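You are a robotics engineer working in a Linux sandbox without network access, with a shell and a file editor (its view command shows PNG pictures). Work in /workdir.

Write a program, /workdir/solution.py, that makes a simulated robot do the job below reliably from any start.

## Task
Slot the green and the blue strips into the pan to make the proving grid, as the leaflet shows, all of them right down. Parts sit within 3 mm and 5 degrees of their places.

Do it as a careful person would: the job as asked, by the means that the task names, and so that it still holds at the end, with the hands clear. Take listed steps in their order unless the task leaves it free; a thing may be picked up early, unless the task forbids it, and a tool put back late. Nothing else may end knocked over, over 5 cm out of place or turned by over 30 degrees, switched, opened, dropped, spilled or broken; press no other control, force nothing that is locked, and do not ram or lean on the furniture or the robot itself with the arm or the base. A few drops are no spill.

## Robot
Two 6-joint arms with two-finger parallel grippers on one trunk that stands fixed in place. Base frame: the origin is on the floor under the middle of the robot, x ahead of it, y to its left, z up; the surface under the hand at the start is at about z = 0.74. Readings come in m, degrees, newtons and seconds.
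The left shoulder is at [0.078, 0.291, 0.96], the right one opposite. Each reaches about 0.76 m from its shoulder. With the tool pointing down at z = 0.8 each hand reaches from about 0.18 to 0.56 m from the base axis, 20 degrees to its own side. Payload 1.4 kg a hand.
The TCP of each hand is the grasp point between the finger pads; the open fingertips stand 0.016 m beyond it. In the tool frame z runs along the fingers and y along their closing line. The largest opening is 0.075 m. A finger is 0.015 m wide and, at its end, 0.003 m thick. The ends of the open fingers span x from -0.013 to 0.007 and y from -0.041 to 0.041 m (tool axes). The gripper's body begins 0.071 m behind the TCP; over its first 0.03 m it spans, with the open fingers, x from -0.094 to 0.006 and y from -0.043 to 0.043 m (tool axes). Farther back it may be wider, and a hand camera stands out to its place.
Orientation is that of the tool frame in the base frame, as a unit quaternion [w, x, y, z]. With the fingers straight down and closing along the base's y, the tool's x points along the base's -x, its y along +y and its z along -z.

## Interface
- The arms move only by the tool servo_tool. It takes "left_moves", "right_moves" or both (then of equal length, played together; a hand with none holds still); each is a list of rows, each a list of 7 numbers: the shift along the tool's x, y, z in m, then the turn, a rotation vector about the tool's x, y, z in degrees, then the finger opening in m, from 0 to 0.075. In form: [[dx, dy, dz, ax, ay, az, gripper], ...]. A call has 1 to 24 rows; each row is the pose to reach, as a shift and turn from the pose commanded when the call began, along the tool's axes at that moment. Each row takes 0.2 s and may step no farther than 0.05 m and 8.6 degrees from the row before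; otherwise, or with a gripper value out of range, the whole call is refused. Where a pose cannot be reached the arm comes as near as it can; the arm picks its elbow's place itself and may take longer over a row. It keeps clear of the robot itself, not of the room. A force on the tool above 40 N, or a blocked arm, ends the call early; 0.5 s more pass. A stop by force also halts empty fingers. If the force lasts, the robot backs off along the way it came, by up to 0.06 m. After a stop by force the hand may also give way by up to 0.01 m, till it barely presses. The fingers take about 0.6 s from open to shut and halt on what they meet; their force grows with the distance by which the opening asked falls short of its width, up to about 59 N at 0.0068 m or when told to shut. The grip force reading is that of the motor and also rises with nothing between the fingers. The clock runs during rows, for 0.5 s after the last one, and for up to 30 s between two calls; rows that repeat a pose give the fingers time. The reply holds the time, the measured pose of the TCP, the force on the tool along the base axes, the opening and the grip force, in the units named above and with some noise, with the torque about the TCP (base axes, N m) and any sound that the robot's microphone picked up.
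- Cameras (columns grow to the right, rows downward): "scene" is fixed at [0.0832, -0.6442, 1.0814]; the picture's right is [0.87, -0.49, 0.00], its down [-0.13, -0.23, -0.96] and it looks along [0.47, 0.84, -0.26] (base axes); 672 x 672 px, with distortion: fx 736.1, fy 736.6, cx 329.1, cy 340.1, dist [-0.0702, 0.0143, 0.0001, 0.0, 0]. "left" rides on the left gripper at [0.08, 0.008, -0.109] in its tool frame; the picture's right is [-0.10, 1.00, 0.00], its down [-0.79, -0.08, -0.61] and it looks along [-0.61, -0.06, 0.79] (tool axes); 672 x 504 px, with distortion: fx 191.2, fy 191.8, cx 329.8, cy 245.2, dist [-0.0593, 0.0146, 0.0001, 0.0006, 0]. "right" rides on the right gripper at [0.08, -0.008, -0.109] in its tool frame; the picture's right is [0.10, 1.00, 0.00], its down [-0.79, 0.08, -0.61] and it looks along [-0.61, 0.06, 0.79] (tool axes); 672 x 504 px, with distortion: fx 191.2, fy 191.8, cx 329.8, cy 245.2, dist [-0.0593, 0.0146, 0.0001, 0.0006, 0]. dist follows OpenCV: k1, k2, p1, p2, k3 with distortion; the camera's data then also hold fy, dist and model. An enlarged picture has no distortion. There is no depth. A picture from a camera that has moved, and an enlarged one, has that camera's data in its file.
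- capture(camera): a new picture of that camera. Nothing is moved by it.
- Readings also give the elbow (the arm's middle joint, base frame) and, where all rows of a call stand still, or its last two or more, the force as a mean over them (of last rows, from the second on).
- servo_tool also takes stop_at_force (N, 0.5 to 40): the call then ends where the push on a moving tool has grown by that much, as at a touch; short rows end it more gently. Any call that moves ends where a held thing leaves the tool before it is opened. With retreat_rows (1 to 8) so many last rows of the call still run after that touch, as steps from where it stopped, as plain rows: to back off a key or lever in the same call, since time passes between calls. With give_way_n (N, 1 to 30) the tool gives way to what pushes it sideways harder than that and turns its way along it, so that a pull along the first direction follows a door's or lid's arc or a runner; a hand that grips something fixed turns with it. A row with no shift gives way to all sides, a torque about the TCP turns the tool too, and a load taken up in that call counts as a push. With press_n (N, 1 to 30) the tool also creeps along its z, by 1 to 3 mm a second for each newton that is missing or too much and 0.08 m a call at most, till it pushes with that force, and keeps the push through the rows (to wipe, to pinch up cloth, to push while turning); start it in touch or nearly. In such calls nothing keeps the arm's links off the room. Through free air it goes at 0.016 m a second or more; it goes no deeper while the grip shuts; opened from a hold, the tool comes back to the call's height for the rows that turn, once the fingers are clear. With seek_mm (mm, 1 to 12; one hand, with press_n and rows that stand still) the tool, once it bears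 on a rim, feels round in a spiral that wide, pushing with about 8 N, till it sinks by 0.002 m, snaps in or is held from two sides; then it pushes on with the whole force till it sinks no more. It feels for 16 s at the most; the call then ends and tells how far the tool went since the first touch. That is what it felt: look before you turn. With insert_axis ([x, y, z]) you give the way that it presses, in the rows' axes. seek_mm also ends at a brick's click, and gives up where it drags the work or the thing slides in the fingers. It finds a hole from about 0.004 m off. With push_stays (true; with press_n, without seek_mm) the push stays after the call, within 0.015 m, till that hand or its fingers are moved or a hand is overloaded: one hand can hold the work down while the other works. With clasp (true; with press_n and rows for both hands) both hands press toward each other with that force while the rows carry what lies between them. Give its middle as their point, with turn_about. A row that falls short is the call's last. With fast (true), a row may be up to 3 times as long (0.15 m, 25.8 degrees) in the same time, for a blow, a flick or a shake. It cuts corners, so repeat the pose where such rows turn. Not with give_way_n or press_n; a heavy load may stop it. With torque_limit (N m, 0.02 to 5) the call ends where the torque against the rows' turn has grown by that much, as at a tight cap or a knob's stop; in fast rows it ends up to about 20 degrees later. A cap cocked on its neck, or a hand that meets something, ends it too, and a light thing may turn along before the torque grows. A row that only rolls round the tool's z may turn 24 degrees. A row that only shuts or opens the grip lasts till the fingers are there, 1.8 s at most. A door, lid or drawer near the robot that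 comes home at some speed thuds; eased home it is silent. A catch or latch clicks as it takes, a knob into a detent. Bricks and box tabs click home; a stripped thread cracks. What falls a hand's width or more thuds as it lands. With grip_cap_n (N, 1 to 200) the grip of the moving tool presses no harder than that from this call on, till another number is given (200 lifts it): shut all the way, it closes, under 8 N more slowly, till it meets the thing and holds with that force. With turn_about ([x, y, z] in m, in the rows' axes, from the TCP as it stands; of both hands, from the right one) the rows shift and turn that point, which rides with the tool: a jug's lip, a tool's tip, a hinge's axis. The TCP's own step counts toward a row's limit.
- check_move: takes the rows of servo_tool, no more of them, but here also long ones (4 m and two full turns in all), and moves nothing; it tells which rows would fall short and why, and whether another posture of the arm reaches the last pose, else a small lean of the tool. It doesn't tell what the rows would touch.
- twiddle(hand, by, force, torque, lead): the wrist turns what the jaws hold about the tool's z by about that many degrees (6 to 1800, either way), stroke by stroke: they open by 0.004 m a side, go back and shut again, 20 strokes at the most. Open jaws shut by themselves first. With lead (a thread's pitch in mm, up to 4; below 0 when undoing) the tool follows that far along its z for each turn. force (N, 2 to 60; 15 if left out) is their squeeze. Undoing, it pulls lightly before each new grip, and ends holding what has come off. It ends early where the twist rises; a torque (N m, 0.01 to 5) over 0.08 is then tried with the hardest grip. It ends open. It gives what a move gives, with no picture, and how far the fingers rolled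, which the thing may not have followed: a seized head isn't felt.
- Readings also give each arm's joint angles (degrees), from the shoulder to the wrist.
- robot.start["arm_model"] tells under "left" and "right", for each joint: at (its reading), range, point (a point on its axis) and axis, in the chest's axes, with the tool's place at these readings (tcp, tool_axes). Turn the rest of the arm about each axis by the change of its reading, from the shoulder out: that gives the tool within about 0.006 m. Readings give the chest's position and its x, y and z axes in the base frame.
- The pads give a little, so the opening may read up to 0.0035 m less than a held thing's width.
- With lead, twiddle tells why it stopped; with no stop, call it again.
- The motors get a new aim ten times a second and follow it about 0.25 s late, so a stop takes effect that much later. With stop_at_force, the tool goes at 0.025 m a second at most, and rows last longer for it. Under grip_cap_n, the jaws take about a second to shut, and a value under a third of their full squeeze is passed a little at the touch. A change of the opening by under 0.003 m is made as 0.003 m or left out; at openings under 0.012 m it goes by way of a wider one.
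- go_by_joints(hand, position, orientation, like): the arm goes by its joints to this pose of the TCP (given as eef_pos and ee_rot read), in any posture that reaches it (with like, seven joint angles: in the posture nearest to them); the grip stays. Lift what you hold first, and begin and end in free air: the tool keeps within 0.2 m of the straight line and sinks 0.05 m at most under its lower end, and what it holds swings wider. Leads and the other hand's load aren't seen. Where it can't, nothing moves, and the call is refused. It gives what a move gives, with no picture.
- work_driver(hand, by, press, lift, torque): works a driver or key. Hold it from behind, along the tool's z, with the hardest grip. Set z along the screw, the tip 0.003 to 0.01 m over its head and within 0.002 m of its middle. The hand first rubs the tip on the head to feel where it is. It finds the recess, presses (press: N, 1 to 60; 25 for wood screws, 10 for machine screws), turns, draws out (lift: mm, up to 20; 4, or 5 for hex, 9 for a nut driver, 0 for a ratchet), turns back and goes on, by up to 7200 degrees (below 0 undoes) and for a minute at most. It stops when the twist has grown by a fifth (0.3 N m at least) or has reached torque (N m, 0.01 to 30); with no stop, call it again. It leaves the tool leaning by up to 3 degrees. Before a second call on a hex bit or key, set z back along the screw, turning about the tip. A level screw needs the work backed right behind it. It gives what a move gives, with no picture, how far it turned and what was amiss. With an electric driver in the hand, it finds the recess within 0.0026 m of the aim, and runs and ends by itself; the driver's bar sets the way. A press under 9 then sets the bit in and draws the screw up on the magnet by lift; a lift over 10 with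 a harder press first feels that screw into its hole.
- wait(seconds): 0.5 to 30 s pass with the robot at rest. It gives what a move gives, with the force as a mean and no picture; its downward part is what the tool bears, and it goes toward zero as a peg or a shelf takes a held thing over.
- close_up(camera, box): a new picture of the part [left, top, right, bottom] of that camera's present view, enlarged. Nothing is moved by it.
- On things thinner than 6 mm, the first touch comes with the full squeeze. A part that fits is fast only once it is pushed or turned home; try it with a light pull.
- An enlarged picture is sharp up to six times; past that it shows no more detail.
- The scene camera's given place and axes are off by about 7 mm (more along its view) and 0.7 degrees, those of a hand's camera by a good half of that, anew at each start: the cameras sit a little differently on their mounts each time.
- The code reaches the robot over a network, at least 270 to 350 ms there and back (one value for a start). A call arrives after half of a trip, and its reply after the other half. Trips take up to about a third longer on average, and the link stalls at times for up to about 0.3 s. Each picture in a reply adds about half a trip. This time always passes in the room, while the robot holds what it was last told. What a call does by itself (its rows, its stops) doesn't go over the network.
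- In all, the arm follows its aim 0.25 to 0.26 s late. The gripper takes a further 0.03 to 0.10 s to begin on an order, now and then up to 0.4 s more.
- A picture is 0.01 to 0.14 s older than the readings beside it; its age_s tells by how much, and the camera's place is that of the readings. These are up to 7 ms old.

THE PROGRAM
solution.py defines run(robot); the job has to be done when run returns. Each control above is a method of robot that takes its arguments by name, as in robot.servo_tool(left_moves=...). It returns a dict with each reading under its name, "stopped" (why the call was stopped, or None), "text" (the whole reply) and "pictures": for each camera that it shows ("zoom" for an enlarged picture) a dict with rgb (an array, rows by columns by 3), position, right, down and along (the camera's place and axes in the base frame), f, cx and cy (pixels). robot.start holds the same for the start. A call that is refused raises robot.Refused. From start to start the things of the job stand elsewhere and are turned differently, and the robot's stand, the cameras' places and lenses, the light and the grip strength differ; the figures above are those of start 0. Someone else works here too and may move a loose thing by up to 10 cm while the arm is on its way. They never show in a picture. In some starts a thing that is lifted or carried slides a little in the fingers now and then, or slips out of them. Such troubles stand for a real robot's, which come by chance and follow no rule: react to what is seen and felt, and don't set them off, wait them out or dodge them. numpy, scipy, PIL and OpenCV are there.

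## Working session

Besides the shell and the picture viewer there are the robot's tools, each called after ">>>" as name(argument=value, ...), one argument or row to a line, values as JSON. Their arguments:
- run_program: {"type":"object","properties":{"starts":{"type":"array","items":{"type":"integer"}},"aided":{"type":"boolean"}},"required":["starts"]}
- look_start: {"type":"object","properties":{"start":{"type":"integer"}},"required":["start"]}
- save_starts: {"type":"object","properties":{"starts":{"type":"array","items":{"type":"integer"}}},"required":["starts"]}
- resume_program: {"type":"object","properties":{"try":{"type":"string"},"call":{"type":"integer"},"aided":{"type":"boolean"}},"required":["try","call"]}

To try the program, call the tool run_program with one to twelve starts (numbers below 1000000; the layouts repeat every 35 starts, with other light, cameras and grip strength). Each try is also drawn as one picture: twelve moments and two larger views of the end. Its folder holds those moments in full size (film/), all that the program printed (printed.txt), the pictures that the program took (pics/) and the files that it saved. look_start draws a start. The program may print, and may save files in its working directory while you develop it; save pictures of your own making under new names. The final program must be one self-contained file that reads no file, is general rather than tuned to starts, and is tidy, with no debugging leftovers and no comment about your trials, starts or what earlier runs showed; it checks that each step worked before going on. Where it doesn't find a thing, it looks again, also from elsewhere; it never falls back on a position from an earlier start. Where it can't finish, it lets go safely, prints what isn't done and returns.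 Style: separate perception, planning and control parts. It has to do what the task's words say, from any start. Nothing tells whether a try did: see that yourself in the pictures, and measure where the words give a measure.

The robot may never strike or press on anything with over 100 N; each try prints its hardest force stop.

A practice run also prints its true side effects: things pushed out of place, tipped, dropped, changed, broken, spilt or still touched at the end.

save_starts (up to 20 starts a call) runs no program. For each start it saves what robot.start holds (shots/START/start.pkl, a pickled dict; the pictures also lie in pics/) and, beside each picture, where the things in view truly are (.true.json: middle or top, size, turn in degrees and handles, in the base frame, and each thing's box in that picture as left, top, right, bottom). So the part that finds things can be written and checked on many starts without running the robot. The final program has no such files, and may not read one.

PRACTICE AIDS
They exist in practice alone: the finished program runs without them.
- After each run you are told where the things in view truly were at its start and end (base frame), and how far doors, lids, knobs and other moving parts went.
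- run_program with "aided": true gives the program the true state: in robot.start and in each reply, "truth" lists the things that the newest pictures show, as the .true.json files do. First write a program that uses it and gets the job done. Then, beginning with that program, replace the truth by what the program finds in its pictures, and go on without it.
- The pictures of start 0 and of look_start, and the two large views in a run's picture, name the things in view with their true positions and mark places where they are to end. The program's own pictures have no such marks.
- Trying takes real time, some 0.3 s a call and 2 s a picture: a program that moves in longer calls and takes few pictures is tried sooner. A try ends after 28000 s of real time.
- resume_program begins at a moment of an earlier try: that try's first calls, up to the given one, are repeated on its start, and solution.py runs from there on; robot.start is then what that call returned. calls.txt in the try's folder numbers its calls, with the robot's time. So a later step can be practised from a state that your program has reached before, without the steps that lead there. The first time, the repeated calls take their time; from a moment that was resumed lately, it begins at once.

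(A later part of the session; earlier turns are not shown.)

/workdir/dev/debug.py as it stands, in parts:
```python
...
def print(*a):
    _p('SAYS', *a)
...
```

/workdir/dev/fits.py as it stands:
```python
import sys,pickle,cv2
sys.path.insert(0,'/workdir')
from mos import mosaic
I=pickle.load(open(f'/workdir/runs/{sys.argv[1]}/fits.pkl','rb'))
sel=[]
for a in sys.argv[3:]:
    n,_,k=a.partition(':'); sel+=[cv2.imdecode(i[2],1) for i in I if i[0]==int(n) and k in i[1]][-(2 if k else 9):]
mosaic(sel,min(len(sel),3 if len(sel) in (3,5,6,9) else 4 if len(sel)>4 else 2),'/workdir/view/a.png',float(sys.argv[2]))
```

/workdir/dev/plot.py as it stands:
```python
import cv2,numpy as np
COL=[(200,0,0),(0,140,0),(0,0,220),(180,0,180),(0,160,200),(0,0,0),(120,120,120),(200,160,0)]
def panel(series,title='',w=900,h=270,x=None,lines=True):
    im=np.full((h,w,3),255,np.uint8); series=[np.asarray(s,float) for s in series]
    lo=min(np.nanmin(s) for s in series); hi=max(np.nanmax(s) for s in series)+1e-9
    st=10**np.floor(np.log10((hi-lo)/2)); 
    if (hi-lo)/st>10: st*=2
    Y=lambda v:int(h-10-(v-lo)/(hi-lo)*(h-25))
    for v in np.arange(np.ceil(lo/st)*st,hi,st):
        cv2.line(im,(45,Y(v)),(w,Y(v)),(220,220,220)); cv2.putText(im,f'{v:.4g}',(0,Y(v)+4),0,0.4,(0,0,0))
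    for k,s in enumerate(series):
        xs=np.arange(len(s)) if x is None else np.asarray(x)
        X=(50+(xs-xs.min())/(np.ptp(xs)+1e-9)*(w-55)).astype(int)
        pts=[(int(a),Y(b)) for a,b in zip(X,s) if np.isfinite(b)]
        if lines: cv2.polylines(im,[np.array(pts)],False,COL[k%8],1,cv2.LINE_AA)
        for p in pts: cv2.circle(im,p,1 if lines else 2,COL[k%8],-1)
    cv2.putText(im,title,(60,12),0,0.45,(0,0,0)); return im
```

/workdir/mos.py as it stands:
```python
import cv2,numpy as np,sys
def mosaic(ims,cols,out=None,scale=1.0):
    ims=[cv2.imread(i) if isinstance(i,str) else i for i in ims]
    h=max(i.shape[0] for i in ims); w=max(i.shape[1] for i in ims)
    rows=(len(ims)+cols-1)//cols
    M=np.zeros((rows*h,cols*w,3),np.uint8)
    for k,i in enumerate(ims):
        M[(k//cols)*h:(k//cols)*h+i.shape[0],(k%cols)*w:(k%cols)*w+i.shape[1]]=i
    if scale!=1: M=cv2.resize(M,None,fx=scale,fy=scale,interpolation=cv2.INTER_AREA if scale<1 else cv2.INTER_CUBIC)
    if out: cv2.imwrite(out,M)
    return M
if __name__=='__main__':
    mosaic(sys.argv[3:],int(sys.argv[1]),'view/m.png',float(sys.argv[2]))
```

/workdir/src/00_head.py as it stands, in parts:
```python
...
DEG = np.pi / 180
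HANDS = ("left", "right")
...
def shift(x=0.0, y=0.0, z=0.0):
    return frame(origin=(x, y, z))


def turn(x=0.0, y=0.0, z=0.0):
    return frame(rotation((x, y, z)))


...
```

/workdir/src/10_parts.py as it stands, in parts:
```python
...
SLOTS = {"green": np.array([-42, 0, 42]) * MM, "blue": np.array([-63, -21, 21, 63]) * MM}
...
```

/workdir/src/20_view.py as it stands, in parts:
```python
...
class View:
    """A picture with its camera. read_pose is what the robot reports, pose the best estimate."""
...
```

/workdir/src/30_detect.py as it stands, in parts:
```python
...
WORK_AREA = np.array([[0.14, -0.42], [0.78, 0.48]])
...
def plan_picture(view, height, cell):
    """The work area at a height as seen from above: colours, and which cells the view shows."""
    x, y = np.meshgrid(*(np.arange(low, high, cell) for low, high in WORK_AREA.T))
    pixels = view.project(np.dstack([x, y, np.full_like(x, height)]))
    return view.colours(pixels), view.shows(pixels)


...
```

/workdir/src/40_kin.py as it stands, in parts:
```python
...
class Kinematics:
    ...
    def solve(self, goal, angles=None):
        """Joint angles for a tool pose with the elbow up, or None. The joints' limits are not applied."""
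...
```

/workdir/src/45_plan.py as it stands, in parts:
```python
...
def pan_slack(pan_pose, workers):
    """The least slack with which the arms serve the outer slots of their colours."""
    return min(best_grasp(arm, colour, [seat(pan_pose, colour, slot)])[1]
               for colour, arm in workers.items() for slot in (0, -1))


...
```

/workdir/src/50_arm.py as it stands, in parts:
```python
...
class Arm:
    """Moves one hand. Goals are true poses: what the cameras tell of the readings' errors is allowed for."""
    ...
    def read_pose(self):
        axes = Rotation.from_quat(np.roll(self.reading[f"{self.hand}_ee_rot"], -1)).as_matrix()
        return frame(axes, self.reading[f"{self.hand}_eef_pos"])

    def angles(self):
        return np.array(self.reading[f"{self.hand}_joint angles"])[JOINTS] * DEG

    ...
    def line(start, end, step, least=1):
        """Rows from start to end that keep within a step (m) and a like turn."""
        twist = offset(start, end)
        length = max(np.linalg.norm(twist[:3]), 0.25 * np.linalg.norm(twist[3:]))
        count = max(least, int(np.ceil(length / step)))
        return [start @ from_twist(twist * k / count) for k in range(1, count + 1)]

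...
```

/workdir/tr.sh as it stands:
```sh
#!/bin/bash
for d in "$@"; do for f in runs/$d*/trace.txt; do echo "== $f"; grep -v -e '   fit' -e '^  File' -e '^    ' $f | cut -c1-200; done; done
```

>>> run_program(
  starts=[0,2,3,4,5,6],
  aided=true,
)

```text
start 0: the program ran to its end; ended at 643 s after 297 calls; force stops 0; side effects: none; picture: runs/015_start0/film.png
truly, at the start (base frame, m): slotted pan middle [0.436, 0.055, 0.754], turned -9.0 degrees; long green strip middle [0.49, 0.21, 0.764], turned 0.0 degrees; long green strip middle [0.49, 0.246, 0.764], turned 0.0 degrees; long green strip middle [0.49, 0.282, 0.764], turned 0.0 degrees; short blue strip middle [0.49, -0.11, 0.764], turned 0.0 degrees; short blue strip middle [0.49, -0.146, 0.764], turned 0.0 degrees; short blue strip middle [0.49, -0.182, 0.764], turned 0.0 degrees; short blue strip middle [0.49, -0.218, 0.764], turned 0.0 degrees; small crock middle [0.535, -0.42, 0.812], turned 180.0 degrees; red knob middle [0.51, 0.425, 0.755], turned -90.0 degrees
truly, at the end (base frame, m): slotted pan middle [0.357, 0.065, 0.754], turned -7.0 degrees; long green strip middle [0.362, 0.107, 0.767], turned -7.0 degrees; long green strip middle [0.357, 0.065, 0.767], turned -7.0 degrees; long green strip middle [0.351, 0.024, 0.767], turned -7.0 degrees; short blue strip middle [0.419, 0.057, 0.767], turned 83.0 degrees; short blue strip middle [0.49, -0.146, 0.764], turned 0.0 degrees; short blue strip middle [0.49, -0.182, 0.764], turned 0.0 degrees; short blue strip middle [0.49, -0.218, 0.764], turned 0.0 degrees; red knob middle [0.51, 0.425, 0.755], turned -90.0 degrees; brass screw cap middle [0.455, 0.495, 0.747], turned -90.0 degrees; proving grid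 leaflet middle [0.778, 0.085, 0.873], turned -82.0 degrees; plunger middle [0.565, 0.495, 0.794], turned -90.0 degrees
[214] SAYS the pan has been moved; [225] SAYS the pan has been moved; [237] SAYS the pan has been moved; [248] SAYS the pan has been moved; [260] SAYS the pan has been moved; [297] SAYS the strip did not stay down; <run_path>.Trouble: the strip did not stay down

start 2: the program ran to its end; ended at 696 s after 319 calls; force stops 0; side effects: none; picture: runs/015_start2/film.png
truly, at the start (base frame, m): slotted pan middle [0.374, 0.05, 0.754], turned 167.0 degrees; long green strip middle [0.49, 0.21, 0.764], turned 0.0 degrees; long green strip middle [0.49, 0.246, 0.764], turned 0.0 degrees; long green strip middle [0.49, 0.282, 0.764], turned 0.0 degrees; short blue strip middle [0.49, -0.11, 0.764], turned 0.0 degrees; short blue strip middle [0.49, -0.146, 0.764], turned 0.0 degrees; short blue strip middle [0.49, -0.182, 0.764], turned 0.0 degrees; short blue strip middle [0.49, -0.218, 0.764], turned 0.0 degrees; brass screw cap middle [0.455, 0.495, 0.747], turned -90.0 degrees; small crock middle [0.535, -0.42, 0.812], turned 180.0 degrees; red knob middle [0.51, 0.425, 0.755], turned -90.0 degrees; press stand middle [0.515, 0.62, 0.781], turned -90.0 degrees; plunger middle [0.565, 0.495, 0.794], turned -90.0 degrees; brass noodle die middle [0.455, 0.745, 0.745], turned -90.0 degrees
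truly, at the end (base frame, m): slotted pan middle [0.374, 0.05, 0.754], turned 167.0 degrees; long green strip middle [0.383, 0.091, 0.767], turned -13.0 degrees; long green strip middle [0.374, 0.05, 0.767], turned -13.0 degrees; long green strip middle [0.364, 0.01, 0.767], turned -13.0 degrees; short blue strip middle [0.435, 0.036, 0.767], turned 77.0 degrees; short blue strip middle [0.394, 0.046, 0.767], turned 77.0 degrees; short blue strip middle [0.353, 0.055, 0.767], turned 77.0 degrees; short blue strip middle [0.313, 0.065, 0.767], turned 77.0 degrees; small crock middle [0.535, -0.42, 0.812], turned 180.0 degrees; red knob middle [0.51, 0.425, 0.755], turned -90.0 degrees; brass screw cap middle [0.455, 0.495, 0.747], turned -90.0 degrees; plunger middle [0.565, 0.495, 0.794], turned -90.0 degrees; press stand middle [0.515, 0.62, 0.781], turned -90.0 degrees

start 3: the program ran to its end; ended at 301 s after 149 calls; force stops 0; side effects: none; picture: runs/015_start3/film.png
truly, at the start (base frame, m): slotted pan middle [0.577, 0.057, 0.754], turned -100.0 degrees; long green strip middle [0.54, 0.21, 0.764], turned 0.0 degrees; long green strip middle [0.54, 0.246, 0.764], turned 0.0 degrees; long green strip middle [0.54, 0.282, 0.764], turned 0.0 degrees; short blue strip middle [0.54, -0.11, 0.764], turned 0.0 degrees; short blue strip middle [0.54, -0.146, 0.764], turned 0.0 degrees; short blue strip middle [0.54, -0.182, 0.764], turned 0.0 degrees; short blue strip middle [0.54, -0.218, 0.764], turned 0.0 degrees; brass screw cap middle [0.505, 0.495, 0.747], turned -90.0 degrees; small crock middle [0.585, -0.42, 0.812], turned 180.0 degrees; red knob middle [0.56, 0.425, 0.755], turned -90.0 degrees; press stand middle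 [0.565, 0.62, 0.781], turned -90.0 degrees; plunger middle [0.615, 0.495, 0.794], turned -90.0 degrees; brass noodle die middle [0.505, 0.745, 0.745], turned -90.0 degrees
truly, at the end (base frame, m): slotted pan middle [0.348, 0.004, 0.754], turned -106.0 degrees; long green strip middle [0.54, 0.21, 0.764], turned 0.0 degrees; long green strip middle [0.54, 0.246, 0.764], turned 0.0 degrees; long green strip middle [0.54, 0.282, 0.764], turned 0.0 degrees; short blue strip middle [0.54, -0.11, 0.764], turned 0.0 degrees; short blue strip middle [0.54, -0.146, 0.764], turned 0.0 degrees; short blue strip middle [0.54, -0.182, 0.764], turned 0.0 degrees; short blue strip middle [0.54, -0.218, 0.764], turned 0.0 degrees; red knob middle [0.56, 0.425, 0.755], turned -90.0 degrees; brass screw cap middle [0.505, 0.495, 0.747], turned -90.0 degrees; plunger middle [0.615, 0.495, 0.794], turned -90.0 degrees; press stand middle [0.565, 0.62, 0.781], turned -90.0 degrees
[148] SAYS the right hand cannot reach [0.3 0.1 0.9]; <run_path>.Trouble: the right hand cannot reach [0.3 0.1 0.9]

start 4: the program ran to its end; ended at 634 s after 301 calls; force stops 0; side effects: none; picture: runs/015_start4/film.png
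truly, at the start (base frame, m): slotted pan middle [0.495, 0.065, 0.754], turned -179.0 degrees; long green strip middle [0.49, 0.21, 0.764], turned 0.0 degrees; long green strip middle [0.49, 0.246, 0.764], turned 0.0 degrees; long green strip middle [0.49, 0.282, 0.764], turned 0.0 degrees; short blue strip middle [0.49, -0.11, 0.764], turned 0.0 degrees; short blue strip middle [0.49, -0.146, 0.764], turned 0.0 degrees; short blue strip middle [0.49, -0.182, 0.764], turned 0.0 degrees; short blue strip middle [0.49, -0.218, 0.764], turned 0.0 degrees; small crock middle [0.535, -0.42, 0.812], turned -180.0 degrees; brass screw cap middle [0.455, 0.495, 0.747], turned -90.0 degrees; red knob middle [0.51, 0.425, 0.755], turned -90.0 degrees; press stand middle [0.515, 0.62, 0.781], turned -90.0 degrees; plunger middle [0.565, 0.495, 0.794], turned -90.0 degrees; brass noodle die middle [0.455, 0.745, 0.745], turned -90.0 degrees
truly, at the end (base frame, m): slotted pan middle [0.373, 0.065, 0.754], turned -179.0 degrees; long green strip middle [0.372, 0.107, 0.767], turned 1.0 degrees; long green strip middle [0.373, 0.065, 0.767], turned 1.0 degrees; long green strip middle [0.374, 0.023, 0.767], turned 1.0 degrees; short blue strip middle [0.49, -0.11, 0.764], turned 0.0 degrees; short blue strip middle [0.436, 0.066, 0.767], turned 91.0 degrees; short blue strip middle [0.394, 0.065, 0.767], turned 91.0 degrees; short blue strip middle [0.352, 0.065, 0.767], turned 91.0 degrees; small crock middle [0.535, -0.42, 0.812], turned -180.0 degrees; red knob middle [0.51, 0.425, 0.755], turned -90.0 degrees; brass screw cap middle [0.455, 0.495, 0.747], turned -90.0 degrees; plunger middle [0.565, 0.495, 0.794], turned -90.0 degrees; press stand middle [0.515,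 0.62, 0.781], turned -90.0 degrees
[299] SAYS a strip is no longer where it was; RuntimeError: lost strip

start 5: the program ran to its end; ended at 775 s after 361 calls; force stops 0; side effects: none; picture: runs/015_start5/film.png
truly, at the start (base frame, m): slotted pan middle [0.437, 0.065, 0.754], turned 169.0 degrees; long green strip middle [0.49, 0.21, 0.764], turned 0.0 degrees; long green strip middle [0.49, 0.246, 0.764], turned 0.0 degrees; long green strip middle [0.49, 0.282, 0.764], turned 0.0 degrees; short blue strip middle [0.49, -0.11, 0.764], turned 0.0 degrees; short blue strip middle [0.49, -0.146, 0.764], turned 0.0 degrees; short blue strip middle [0.49, -0.182, 0.764], turned 0.0 degrees; short blue strip middle [0.49, -0.218, 0.764], turned 0.0 degrees; small crock middle [0.535, -0.42, 0.812], turned 180.0 degrees; brass screw cap middle [0.455, 0.495, 0.747], turned -90.0 degrees; red knob middle [0.51, 0.425, 0.755], turned -90.0 degrees; press stand middle [0.515, 0.62, 0.781], turned -90.0 degrees; plunger middle [0.565, 0.495, 0.794], turned -90.0 degrees; brass noodle die middle [0.455, 0.745, 0.745], turned -90.0 degrees
truly, at the end (base frame, m): slotted pan middle [0.375, 0.078, 0.754], turned 170.0 degrees; long green strip middle [0.382, 0.119, 0.767], turned -11.0 degrees; long green strip middle [0.375, 0.078, 0.767], turned -11.0 degrees; long green strip middle [0.367, 0.036, 0.767], turned -11.0 degrees; short blue strip middle [0.437, 0.066, 0.767], turned 79.0 degrees; short blue strip middle [0.395, 0.074, 0.767], turned 79.0 degrees; short blue strip middle [0.354, 0.081, 0.767], turned 80.0 degrees; short blue strip middle [0.313, 0.09, 0.767], turned 80.0 degrees; small crock middle [0.535, -0.42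, 0.812], turned 180.0 degrees; red knob middle [0.51, 0.425, 0.755], turned -90.0 degrees; brass screw cap middle [0.455, 0.495, 0.747], turned -90.0 degrees; plunger middle [0.565, 0.495, 0.794], turned -90.0 degrees; press stand middle [0.515, 0.62, 0.781], turned -90.0 degrees

start 6: the program ran to its end; ended at 734 s after 339 calls; force stops 0; side effects: none; picture: runs/015_start6/film.png
truly, at the start (base frame, m): slotted pan middle [0.496, 0.051, 0.754], turned -81.0 degrees; long green strip middle [0.49, 0.21, 0.764], turned 0.0 degrees; long green strip middle [0.49, 0.246, 0.764], turned 0.0 degrees; long green strip middle [0.49, 0.282, 0.764], turned 0.0 degrees; short blue strip middle [0.49, -0.11, 0.764], turned 0.0 degrees; short blue strip middle [0.49, -0.146, 0.764], turned 0.0 degrees; short blue strip middle [0.49, -0.182, 0.764], turned 0.0 degrees; short blue strip middle [0.49, -0.218, 0.764], turned 0.0 degrees; small crock middle [0.535, -0.42, 0.812], turned 180.0 degrees; red knob middle [0.51, 0.425, 0.755], turned -90.0 degrees; brass screw cap middle [0.455, 0.495, 0.747], turned -90.0 degrees; plunger middle [0.565, 0.495, 0.794], turned -90.0 degrees
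truly, at the end (base frame, m): slotted pan middle [0.419, 0.036, 0.754], turned -80.0 degrees; long green strip middle [0.461, 0.043, 0.767], turned -80.0 degrees; long green strip middle [0.419, 0.036, 0.767], turned -80.0 degrees; long green strip middle [0.378, 0.029, 0.767], turned -80.0 degrees; short blue strip middle [0.43, -0.026, 0.767], turned 10.0 degrees; short blue strip middle [0.423, 0.016, 0.767], turned 10.0 degrees; short blue strip middle [0.416, 0.057, 0.767], turned 10.0 degrees; short blue strip middle [0.409, 0.099, 0.767], turned 10.0 degrees; small crock middle [0.535, -0.42, 0.812], turned 180.0 degrees; red knob middle [0.51, 0.425, 0.755], turned -90.0 degrees; brass screw cap middle [0.455, 0.495, 0.747], turned -90.0 degrees; plunger middle [0.565, 0.495, 0.794], turned -90.0 degrees; press stand middle [0.515, 0.62, 0.781], turned -90.0 degrees
```

```bash
cd /workdir && cat > seg.sh <<'E'
#!/bin/bash
awk -F'[][]' -v a=$2 -v b=$3 '$2>=a && $2<=b' runs/$1/trace.txt | grep -v -e '^  ' | tr -s ' ' | cut -c1-${4:-170}
E
chmod +x seg.sh; ./seg.sh 015_start0 200 216; ./seg.sh 015_start0 290 298; ./tr.sh 015_start3 | grep -e HAUL -e POST -e SAYS | tr -s ' '; ./seg.sh 015_start4 296 300; grep -h -e SURVEY -e dq runs/015*/trace.txt; grep blue runs/015_start4/trace.txt | head -8;  python3 dev/fits.py 015_start0 1 213:pan 214:pan 297:blue; cp view/a.png view/b.png;  python3 dev/fits.py 015_start4 1 299; python3 mos.py 2 0.8 view/b.png view/a.png
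```

```text
[204] fit View bluex3 sup 0.49 sc 0.31 n 739 moved [-2.3 0.5 0.7 0.1 0.2 -0.2] f=421 1.5s
[204] fit Strip bluex1 sup 0.79 sc 0.38 n 169 moved [ 0.2 3.3 -0.1 4.7 -0. 0. ] f=421 0.0s
[208] PICKED blue [ 488.4 -114.2 743.9] ypr [-0.9 0.1 4. ] opening 0.003 58.8
[212] fit View panx1 sup 0.85 sc 0.55 n 538 moved [ 3.8 18.1 35.2 -0.1 -0.7 0.2] f=423 0.2s
[213] fit View panx1 sup 0.54 sc 0.34 n 503 moved [ 4.1 -1.4 0.2 0.3 -0.6 0.5] f=338 0.9s
[214] fit View panx1 sup 0.84 sc 0.53 n 513 moved [ 0. -1.5 1. 0.1 0.1 0.1] f=191 0.0s
[214] FIND_PAN [355.7 64.5 740. ] ypr [171.7 0. 0. ]
[214] SAYS the pan has been moved
[216] POST [260. 264.5 880. ] ypr [180. 25. 180.]
[291] fit View panx1 sup 0.86 sc 0.55 n 516 moved [-0.2 0.1 -0.3 -0. 0. 0. ] f=549 0.0s
[292] fit View panx1 sup 0.74 sc 0.41 n 337 moved [-0.7 0.7 -0.8 -0.3 -0.1 0.1] f=270 0.0s
[292] fit Strip bluex1 sup 0.73 sc 0.37 n 180 moved [-0. -0. 0.1 0. -0.1 0. ] f=549 0.0s
[292] WATCH blue 3 x -0.5 y [-0.1 0.4] z [-0.3 0.2] tool [-27.2 0. 34.3] ypr [179.9 19.9 179.4] F [-2.0, -0.3, 4.3]
[296] fit View panx1 sup 0.84 sc 0.55 n 563 moved [ 0. -0.1 0.1 -0. -0. -0. ] f=549 0.0s
[297] fit View panx1 sup 0.84 sc 0.54 n 543 moved [ 2.8 -0.7 2.3 0. 0.1 -0.1] f=353 0.0s
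[297] fit Strip bluex1 sup 0.73 sc 0.47 n 389 moved [ 1. 2.8 0.1 3.9 0.2 -0.1] f=549 0.1s
[297] WATCH blue 3 x 0.5 y [2.8 3.1] z [0.1 0.1] tool None F [-0.1, 0.2, -1.5]
[297] SAYS the strip did not stay down
[297] CRASH Traceback (most recent call last):
[297] END robot time 641.4 cpu 36
[79] HAULED left [494.3 77.8 768. ] ypr [ 171.1 8. -180. ] [244.6 64.3 768. ] ypr [ 171.1 0. -180. ] at [272.1 53.6 774.6] ypr [ 171.3 3.9 -178.5]
[102] HAULED right [319.6 -23.1 768. ] ypr [-104.4 -0. 180. ] [312.1 -52.1 768. ] ypr [-104.4 -0. 180. ] at [316.4 -49.8 771.3] ypr [-104.3 0.7 -179.1]
[124] HAULED right [319.6 -23.1 768. ] ypr [-104.4 -0. 180. ] [312.1 -52.1 768. ] ypr [-104.4 -0. 180. ] at [316.4 -47. 771.4] ypr [-104.1 1.2 -179.1]
[146] HAULED right [319.6 -23.1 768. ] ypr [-104.4 -0. 180. ] [312.1 -52.1 768. ] ypr [-104.4 -0. 180. ] at [316.8 -49.2 771.5] ypr [-104.3 1.1 -179.2]
[148] SAYS the right hand cannot reach [0.3 0.1 0.9]
[299] fit View bluex1 sup 0.00 sc 0.00 n 126 moved [ 0. 0. 0. 0. -0. 0.] f=457 0.3s
[299] SAYS a strip is no longer where it was
[32] SURVEY True 7
[32] left dq [ 1.   0.1 -0.3 -1.  -0.6 -2. ] mount [-3.2 -0.4 -0.9 -0.   0.3  0.1]
[32] right dq [-1.   0.9 -0.7  2.   0.4  0. ] mount [ 0.9 -1.5 -0.8 -0.   0.3  0. ]
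[32] SURVEY True 7
[32] left dq [ 0.   0.7 -1.3 -0.3 -1.6  3. ] mount [ 3.8 -1.  -3.8 -0.   0.3 -0.1]
[32] right dq [ 0.1  0.3 -0.2 -0.   2.  -2.4] mount [ 0.9 -3.9 -2.9  0.2  0.3 -0.2]
[32] SURVEY True 7
[32] left dq [-1.   0.3  0.8  3.8  0.1 -2.8] mount [ 8.5 -2.4 -0.6 -0.3  0.3  0.2]
[32] right dq [-0.4 -0.3  1.1  1.4 -3.8  0.8] mount [ 0.1 -2.1 -3.8 -0.4  0.1  0. ]
[32] SURVEY True 7
[32] left dq [ 0.9  0.7 -1.3 -1.7 -0.6 -1.2] mount [ 1.3  1.5 -4.2 -0.1  0.3  0.1]
[32] right dq [-0.1  0.8 -1.3  0.5  1.9 -1.8] mount [ 1.4  8.3 -0.7 -0.5  0.3 -0. ]
[32] SURVEY False 0
[64] SURVEY True 7
[64] left dq [ 0.1  0.1 -0.2 -1.1 -1.4  0.5] mount [ 2.3 -0.6 -6.7  0.1 -0.3  0. ]
[64] right dq [-0.8  0.1 -0.1  0.4 -0.5 -0.6] mount [ 1.8 -3.1 -1.3 -0.1 -0.1 -0. ]
[32] SURVEY True 7
[32] left dq [ 0.9 -0.7  1.3 -2.   0.1  0.6] mount [ 7.  -1.9 -6.3  0.1  0.3 -0. ]
[32] right dq [-1.   0.5 -0.2  2.   0.3  0.8] mount [-3.5 -0.8  3.2  0.1  0.2  0.1]
[32]    fit Strip bluex1 sup 0.75 sc 0.48 n 1767 moved [ 5.   2.  -0.4  0.6 -0.1  0.1] f=191 0.3s
[32]    fit Strip bluex1 sup 0.71 sc 0.46 n 1448 moved [ 4.9  1.7 -0.8  0.2 -0.1 -0.2] f=191 0.4s
[32]    fit Strip bluex1 sup 0.76 sc 0.49 n 1294 moved [ 4.3 -0.5 -1.4 -1.8 -0.1 -0.1] f=191 0.4s
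[32]    fit Strip bluex1 sup 0.65 sc 0.45 n 1248 moved [ 3.9  0.2 -2.  -0.4  0.4 -0.3] f=191 0.4s
[32] blue [ 494.5 -118.   743.6] ypr [179.   -0.1   0.6]
[32] blue [ 494.1 -153.9  743.2] ypr [179.   -0.1   0.2]
[32] blue [ 493.2 -188.7  742.6] ypr [179.1  -0.1  -1.8]
[32] blue [ 493.1 -226.3  742. ] ypr [179.1   0.4  -0.4]
```

View /workdir/view/m.png

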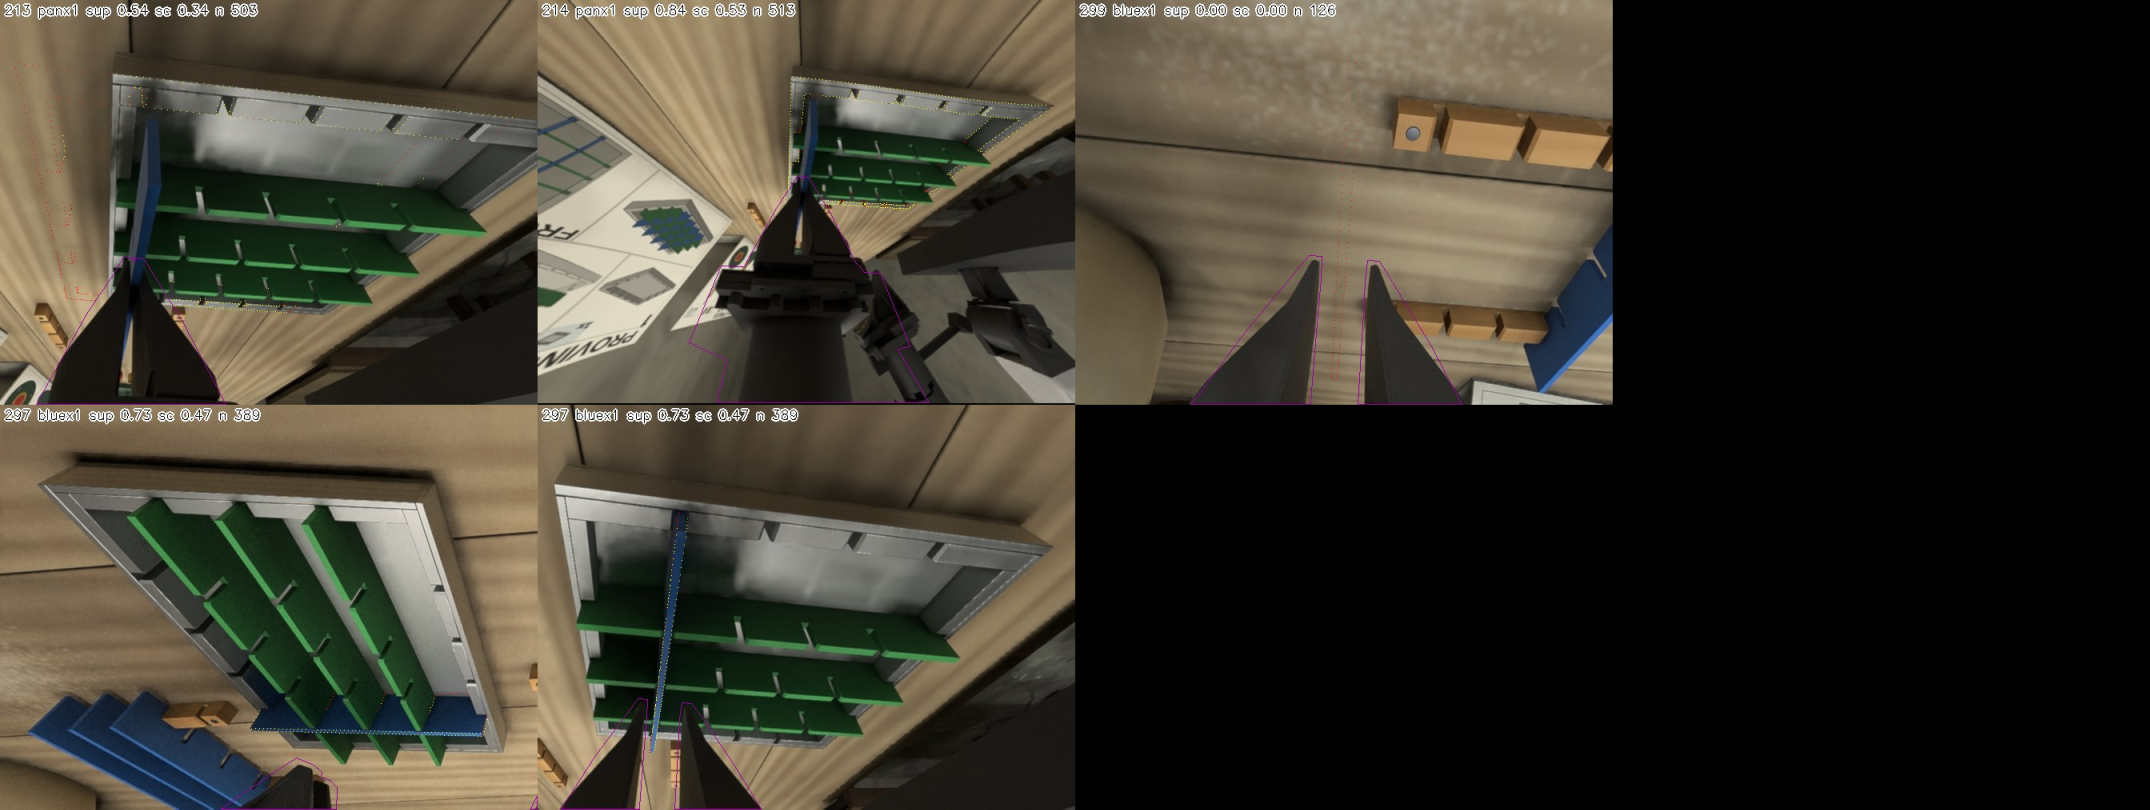

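```bash
cd /workdir && cat > dev/an10.py <<'E'
from lib import *
class R: pass
r=R(); r.start=pickle.load(open(f'shots/3/start.pkl','rb'))
arms=[Arm(r,h) for h in HANDS]
L=pickle.load(open('runs/015_start3/log.pkl','rb'))
a=arms[1]; a.reading=[x[2] for x in L if x[0]=='servo_tool'][-2]; print(a.read_pose(),a.angles()/DEG,a.kinematics.solve(a.read_pose()), a.kinematics.limits/DEG)
for yaw in (-15,0,15,75,90,105):
    print('yaw',yaw,' x=0.28..0.48; green-left | blue-right')
    for y in (-0.05,0,0.05,0.1,0.15):
        print('  y',y,*[np.array([pan_slack(shift(x,y,0.74)@turn(z=yaw*DEG),{c:a})/DEG for x in np.arange(0.28,0.49,0.04)]).clip(-9).round().astype(int) for c,a in zip(SLOTS,arms)])
E
python3 dev/an10.py; for s in 2 4 5 6; do grep -A4 PICKED runs/015_start$s/trace.txt | grep -e WATCH | sed 's/.*WATCH//; s/ x .*tool//; s/F .*//' | tr -s ' ' | tr '\n' ';'; echo; done; grep -h 'fit View [gb]' runs/015_start[245]/trace.txt | tr -s ' ' | cut -c1-100; ./seg.sh 015_start5 0 32 | grep FIND
```

```text
[[-0.22 -0.97  0.08  0.35]
 [-0.97  0.22 -0.    0.04]
 [-0.02 -0.08 -1.    0.91]
 [ 0.    0.    0.    1.  ]] [ 53.1  49.4  49.   79.   93.7 -23.9] [ 0.93  0.86  0.86  1.38  1.64 -0.42] [[-148.  -88.    2.  -88.    2. -118.]
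 [ 173.  118.  175.   88.  178.  118.]]
yaw -15  x=0.28..0.48; green-left | blue-right
  y -0.05 [23 18 17 15  7 -9] [39 34 29 22 17 10]
  y 0 [31 27 22 16 17 10] [34 29 24 16 15  1]
  y 0.05 [38 34 29 24 17 19] [28 23 16 17  7 -9]
  y 0.1 [43 39 35 30 23 15] [21 19 17  8 -9 -9]
  y 0.15 [38 44 39 34 28 21] [16 15  5 -9 -9 -9]
yaw 0  x=0.28..0.48; green-left | blue-right
  y -0.05 [22 17 17 11 -4 -9] [37 32 26 19 15 -3]
  y 0 [30 26 20 17 14  3] [32 27 20 15  7 -9]
  y 0.05 [36 32 28 22 19 15] [25 19 16 10 -9 -9]
  y 0.1 [42 38 33 28 21 18] [17 18 10 -9 -9 -9]
  y 0.15 [35 42 38 32 26 19] [15  7 -9 -9 -9 -9]
yaw 15  x=0.28..0.48; green-left | blue-right
  y -0.05 [21 15 13  4 -9 -9] [35 30 24 16  7 -9]
  y 0 [29 25 19 17  9 -9] [29 24 17 12 -9 -9]
  y 0.05 [36 31 26 20 16 10] [22 16 13 -2 -9 -9]
  y 0.1 [40 37 32 26 19 19] [16 12 -3 -9 -9 -9]
  y 0.15 [33 41 37 31 25 16] [ 7 -9 -9 -9 -9 -9]
yaw 75  x=0.28..0.48; green-left | blue-right
  y -0.05 [23 17 16  5 -9 -9] [34 30 25 19 18  9]
  y 0 [30 25 19 16  3 -9] [27 22 17 15  6 -9]
  y 0.05 [36 31 26 19 13 -9] [17 15  9 -5 -9 -9]
  y 0.1 [39 36 31 25 17  7] [ 4 -9 -9 -9 -9 -9]
  y 0.15 [31 39 35 29 22 12] [-9 -9 -9 -9 -9 -9]
yaw 90  x=0.28..0.48; green-left | blue-right
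  y -0.05 [24 19 16 11 -9 -9] [36 32 28 23 16 16]
  y 0 [31 26 20 16 10 -9] [29 25 20 17 14  5]
  y 0.05 [37 32 27 20 17  5] [20 15 16  9 -7 -9]
  y 0.1 [41 37 32 25 18 12] [12  7 -7 -9 -9 -9]
  y 0.15 [32 40 35 29 22 16] [-9 -9 -9 -9 -9 -9]
yaw 105  x=0.28..0.48; green-left | blue-right
  y -0.05 [26 21 19 16  4 -9] [38 35 31 26 20 17]
  y 0 [33 28 22 19 15  0] [31 28 24 18 16 13]
  y 0.05 [38 34 28 22 17 11] [23 19 18 17 10 -9]
  y 0.1 [43 38 33 27 19 16] [15 15 10  0 -9 -9]
  y 0.15 [34 41 36 30 23 17] [ 1 -9 -9 -9 -9 -9]
 green 0 [ 0.5 0.2 34.7] ypr [ 179.5 9.8 -179.7] ; green 1 [-2. 0.2 33.4] ypr [ 179.4 9.6 -179.8] ; green 2 [ 1.1 0.1 35.8] ypr [ 179.2 10.7 -179.9] ; blue 3 [-26. 0. 34.] ypr [-179.8 15.1 180. ] ; blue 2 [-25.2 0. 35. ] ypr [-179.9 10.4 179.9] ; blue 1 [-25.3 -0.1 36.2] ypr [180. 9.8 179.8] ; blue 0 [-23.4 -0.1 33.2] ypr [179.9 12.8 179.8] ;
 green 2 [-0.4 0. 34.4] ypr [-179.7 9.7 -179.8] ; green 1 [ 0.4 0. 34.7] ypr [-179.7 10. -179.8] ; green 0 [-0.2 0. 34.6] ypr [-179.7 10.3 -179.8] ; blue 0 [-28.3 -0.2 31.6] ypr [ 179.8 19.7 -180. ] ; blue 1 [-25.3 -0.1 32.6] ypr [179.7 15.3 179.9] ; blue 2 [-25.4 -0.2 32.5] ypr [179.6 10.6 179.9] ;
 green 0 [-0.7 0.2 38.2] ypr [ 179.6 9.4 -179.8] ; green 1 [-0.3 0.2 34.1] ypr [ 179.7 10.1 -179.8] ; green 2 [ 0.7 0.2 34.7] ypr [ 179.7 10.3 -179.8] ; blue 3 [-26. -0. 34.3] ypr [180. 20.3 180. ] ; blue 2 [-26.9 -0. 33.8] ypr [179.8 15.1 179.8] ; blue 1 [-24.6 -0.1 40.9] ypr [179.6 9.3 179.9] ; blue 0 [-24.4 -0.1 33.3] ypr [179.5 10.7 179.7] ;
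 green 0 [-2.5 0.3 36.5] ypr [ 179.6 14.4 -179.8] ; green 1 [ 1.6 0.4 36.1] ypr [ 179.7 10.5 -179.7] ; green 2 [ 0.8 0.4 34. ] ypr [ 179.7 10.4 -179.7] ; blue 3 [-24.6 0.1 35.3] ypr [-179.9 10.3 179.8] ; blue 2 [-25.4 0.2 38.6] ypr [-179.9 10.1 -179.9] ; blue 1 [-25.5 0.2 34.6] ypr [-179.7 14.9 -180. ] ; blue 0 [-21.4 0.5 31.3] ypr [-179.6 20.4 -179.8] ;
[40] fit View greenx3 sup 0.70 sc 0.42 n 846 moved [ 0.8 -1.1 -0.2 -0.3 0.2 0.1] f=309 1.1s
[72] fit View greenx2 sup 0.72 sc 0.42 n 552 moved [-4.3 1.3 -0.1 -0.5 0.8 0.8] f=312 0.0s
[107] fit View greenx1 sup 0.74 sc 0.38 n 306 moved [-5. 0.8 0.9 0.3 1.1 1.5] f=312 0.1s
[143] fit View bluex3 sup 0.61 sc 0.37 n 730 moved [-1.7 1.2 0.8 0.3 -0. -0.1] f=424 1.4s
[181] fit View bluex3 sup 0.66 sc 0.40 n 706 moved [ 1.1 -0.2 -0.2 -0. -0. 0. ] f=430 1.4s
[245] fit View bluex2 sup 0.69 sc 0.38 n 432 moved [ 9.2 -0.4 1.8 -0. -2.4 -2.9] f=451 0.7s
[283] fit View bluex1 sup 0.86 sc 0.39 n 143 moved [ 6.7 5.1 -3.6 1.3 -2.2 -2.1] f=464 0.1s
[76] fit View greenx3 sup 0.77 sc 0.47 n 858 moved [-1.7 -0.3 -1.9 -0. -0.3 -0.1] f=310 0.0s
[110] fit View greenx2 sup 0.76 sc 0.44 n 472 moved [-6.7 -1. -0.6 -0.4 0.3 0.7] f=311 0.0s
[113] fit View greenx2 sup 0.74 sc 0.42 n 531 moved [ 1.6 0.4 -0.4 0. -0.5 -0.4] f=311 0.1s
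[147] fit View greenx1 sup 0.80 sc 0.40 n 305 moved [-7.7 0.3 0.6 0.3 1.8 2.2] f=314 0.1s
[182] fit View bluex3 sup 0.74 sc 0.46 n 699 moved [29.4 3.7 1.7 0.3 -0. 0.5] f=420 0.4s
[185] fit View bluex3 sup 0.77 sc 0.49 n 624 moved [ 0.4 -0.3 -0.2 0. 0.2 -0. ] f=419 0.1s
[223] fit View bluex3 sup 0.47 sc 0.31 n 627 moved [-1.7 0.8 -0.7 -0. 0.8 1.1] f=418 1.4s
[261] fit View bluex2 sup 0.44 sc 0.28 n 320 moved [ 0.2 0. 0.3 0.2 -0.1 -0.2] f=444 0.6s
[299] fit View bluex1 sup 0.00 sc 0.00 n 126 moved [ 0. 0. 0. 0. -0. 0.] f=457 0.3s
[100] fit View greenx3 sup 0.74 sc 0.49 n 847 moved [-2.2 1.2 0.4 0.4 0. 0.2] f=314 0.1s
[131] fit View greenx2 sup 0.76 sc 0.47 n 552 moved [-5. 1.4 0.8 0.2 0.5 0.7] f=314 0.1s
[162] fit View greenx1 sup 0.75 sc 0.40 n 305 moved [ 0.6 0.1 0.1 -0. -0.2 -0.1] f=314 0.0s
[198] fit View bluex3 sup 0.81 sc 0.48 n 735 moved [-0.5 0.6 0.8 0.5 -0. -0.4] f=427 0.1s
[239] fit View bluex3 sup 0.65 sc 0.40 n 734 moved [ 0. -0.4 -0.1 -0.1 -0.1 0.1] f=426 1.4s
[287] fit View bluex2 sup 0.78 sc 0.43 n 351 moved [ 6.3 -0.6 0.9 -0.1 -1.6 -1.7] f=449 0.2s
[325] fit View bluex1 sup 0.80 sc 0.37 n 143 moved [ 0.8 3.8 -1.9 0.7 -0.3 -0.4] f=462 0.1s
[5] FIND_PAN [423.1 57.1 740. ] ypr [169.1 -0. -0. ]
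[9] FIND_PAN [444.1 62. 740. ] ypr [168.4 -0. -0. ]
[13] FIND_PAN [440. 60. 740.] ypr [168.3 -0. -0. ]
[18] FIND_PAN [441.3 70.1 740. ] ypr [168.3 0. -0. ]
[22] FIND_PAN [436.1 69.8 740. ] ypr [168.3 0. -0. ]
[26] FIND_PAN [435.4 67.4 740. ] ypr [168.5 0. 0. ]
[31] FIND_PAN [436.7 62.6 740. ] ypr [168.5 -0. -0. ]
```

```bash
cd /workdir && ./seg.sh 015_start5 0 9; ls runs/015_start2/pics | head -12 | tr '\n' ' '; cat > dev/an11.py <<'E'
from lib import *
ims=[]
for s,c in [(0,'left'),(0,'scene'),(3,'left'),(3,'scene'),(16,'left')]:
    st=pickle.load(open(f'shots/{s}/start.pkl','rb')); v=View(st['pictures'][c])
    WORK_AREA[:]=[[0,-0.6],[0.9,0.7]]
    rgb,sh=plan_picture(v,0.74,0.0025); im=np.ascontiguousarray((rgb*sh[...,None])[...,::-1]).astype(np.uint8)
    for x in range(0,900,100): cv2.line(im,(int(x/2.5),250),(int(x/2.5),270),(0,255,255))
    ims.append(im)
mosaic(ims,5,'view/m.png',0.8)
E
python3 dev/an11.py; python3 dev/fits.py 015_start5 0.8 5; python3 mos.py 1 1 view/m.png view/a.png
```

```text
[5] fit View panx1 sup 0.80 sc 0.56 n 932 moved [ 0.3 -4.1 3.2 -0. -2.5 -3.3] f=191 0.0s
[5] FIND_PAN [423.1 57.1 740. ] ypr [169.1 -0. -0. ]
[9] fit View panx1 sup 0.89 sc 0.70 n 1031 moved [ 0. 1.4 -1.2 -1.8 -1. -1.3] f=191 0.0s
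[9] FIND_PAN [444.1 62. 740. ] ypr [168.4 -0. -0. ]
000_left.json 000_left.png 000_right.json 000_right.png 000_scene.json 000_scene.png 006_left.json 006_left.png 008_zoom.json 008_zoom.png 012_left.json 012_left.png 
```

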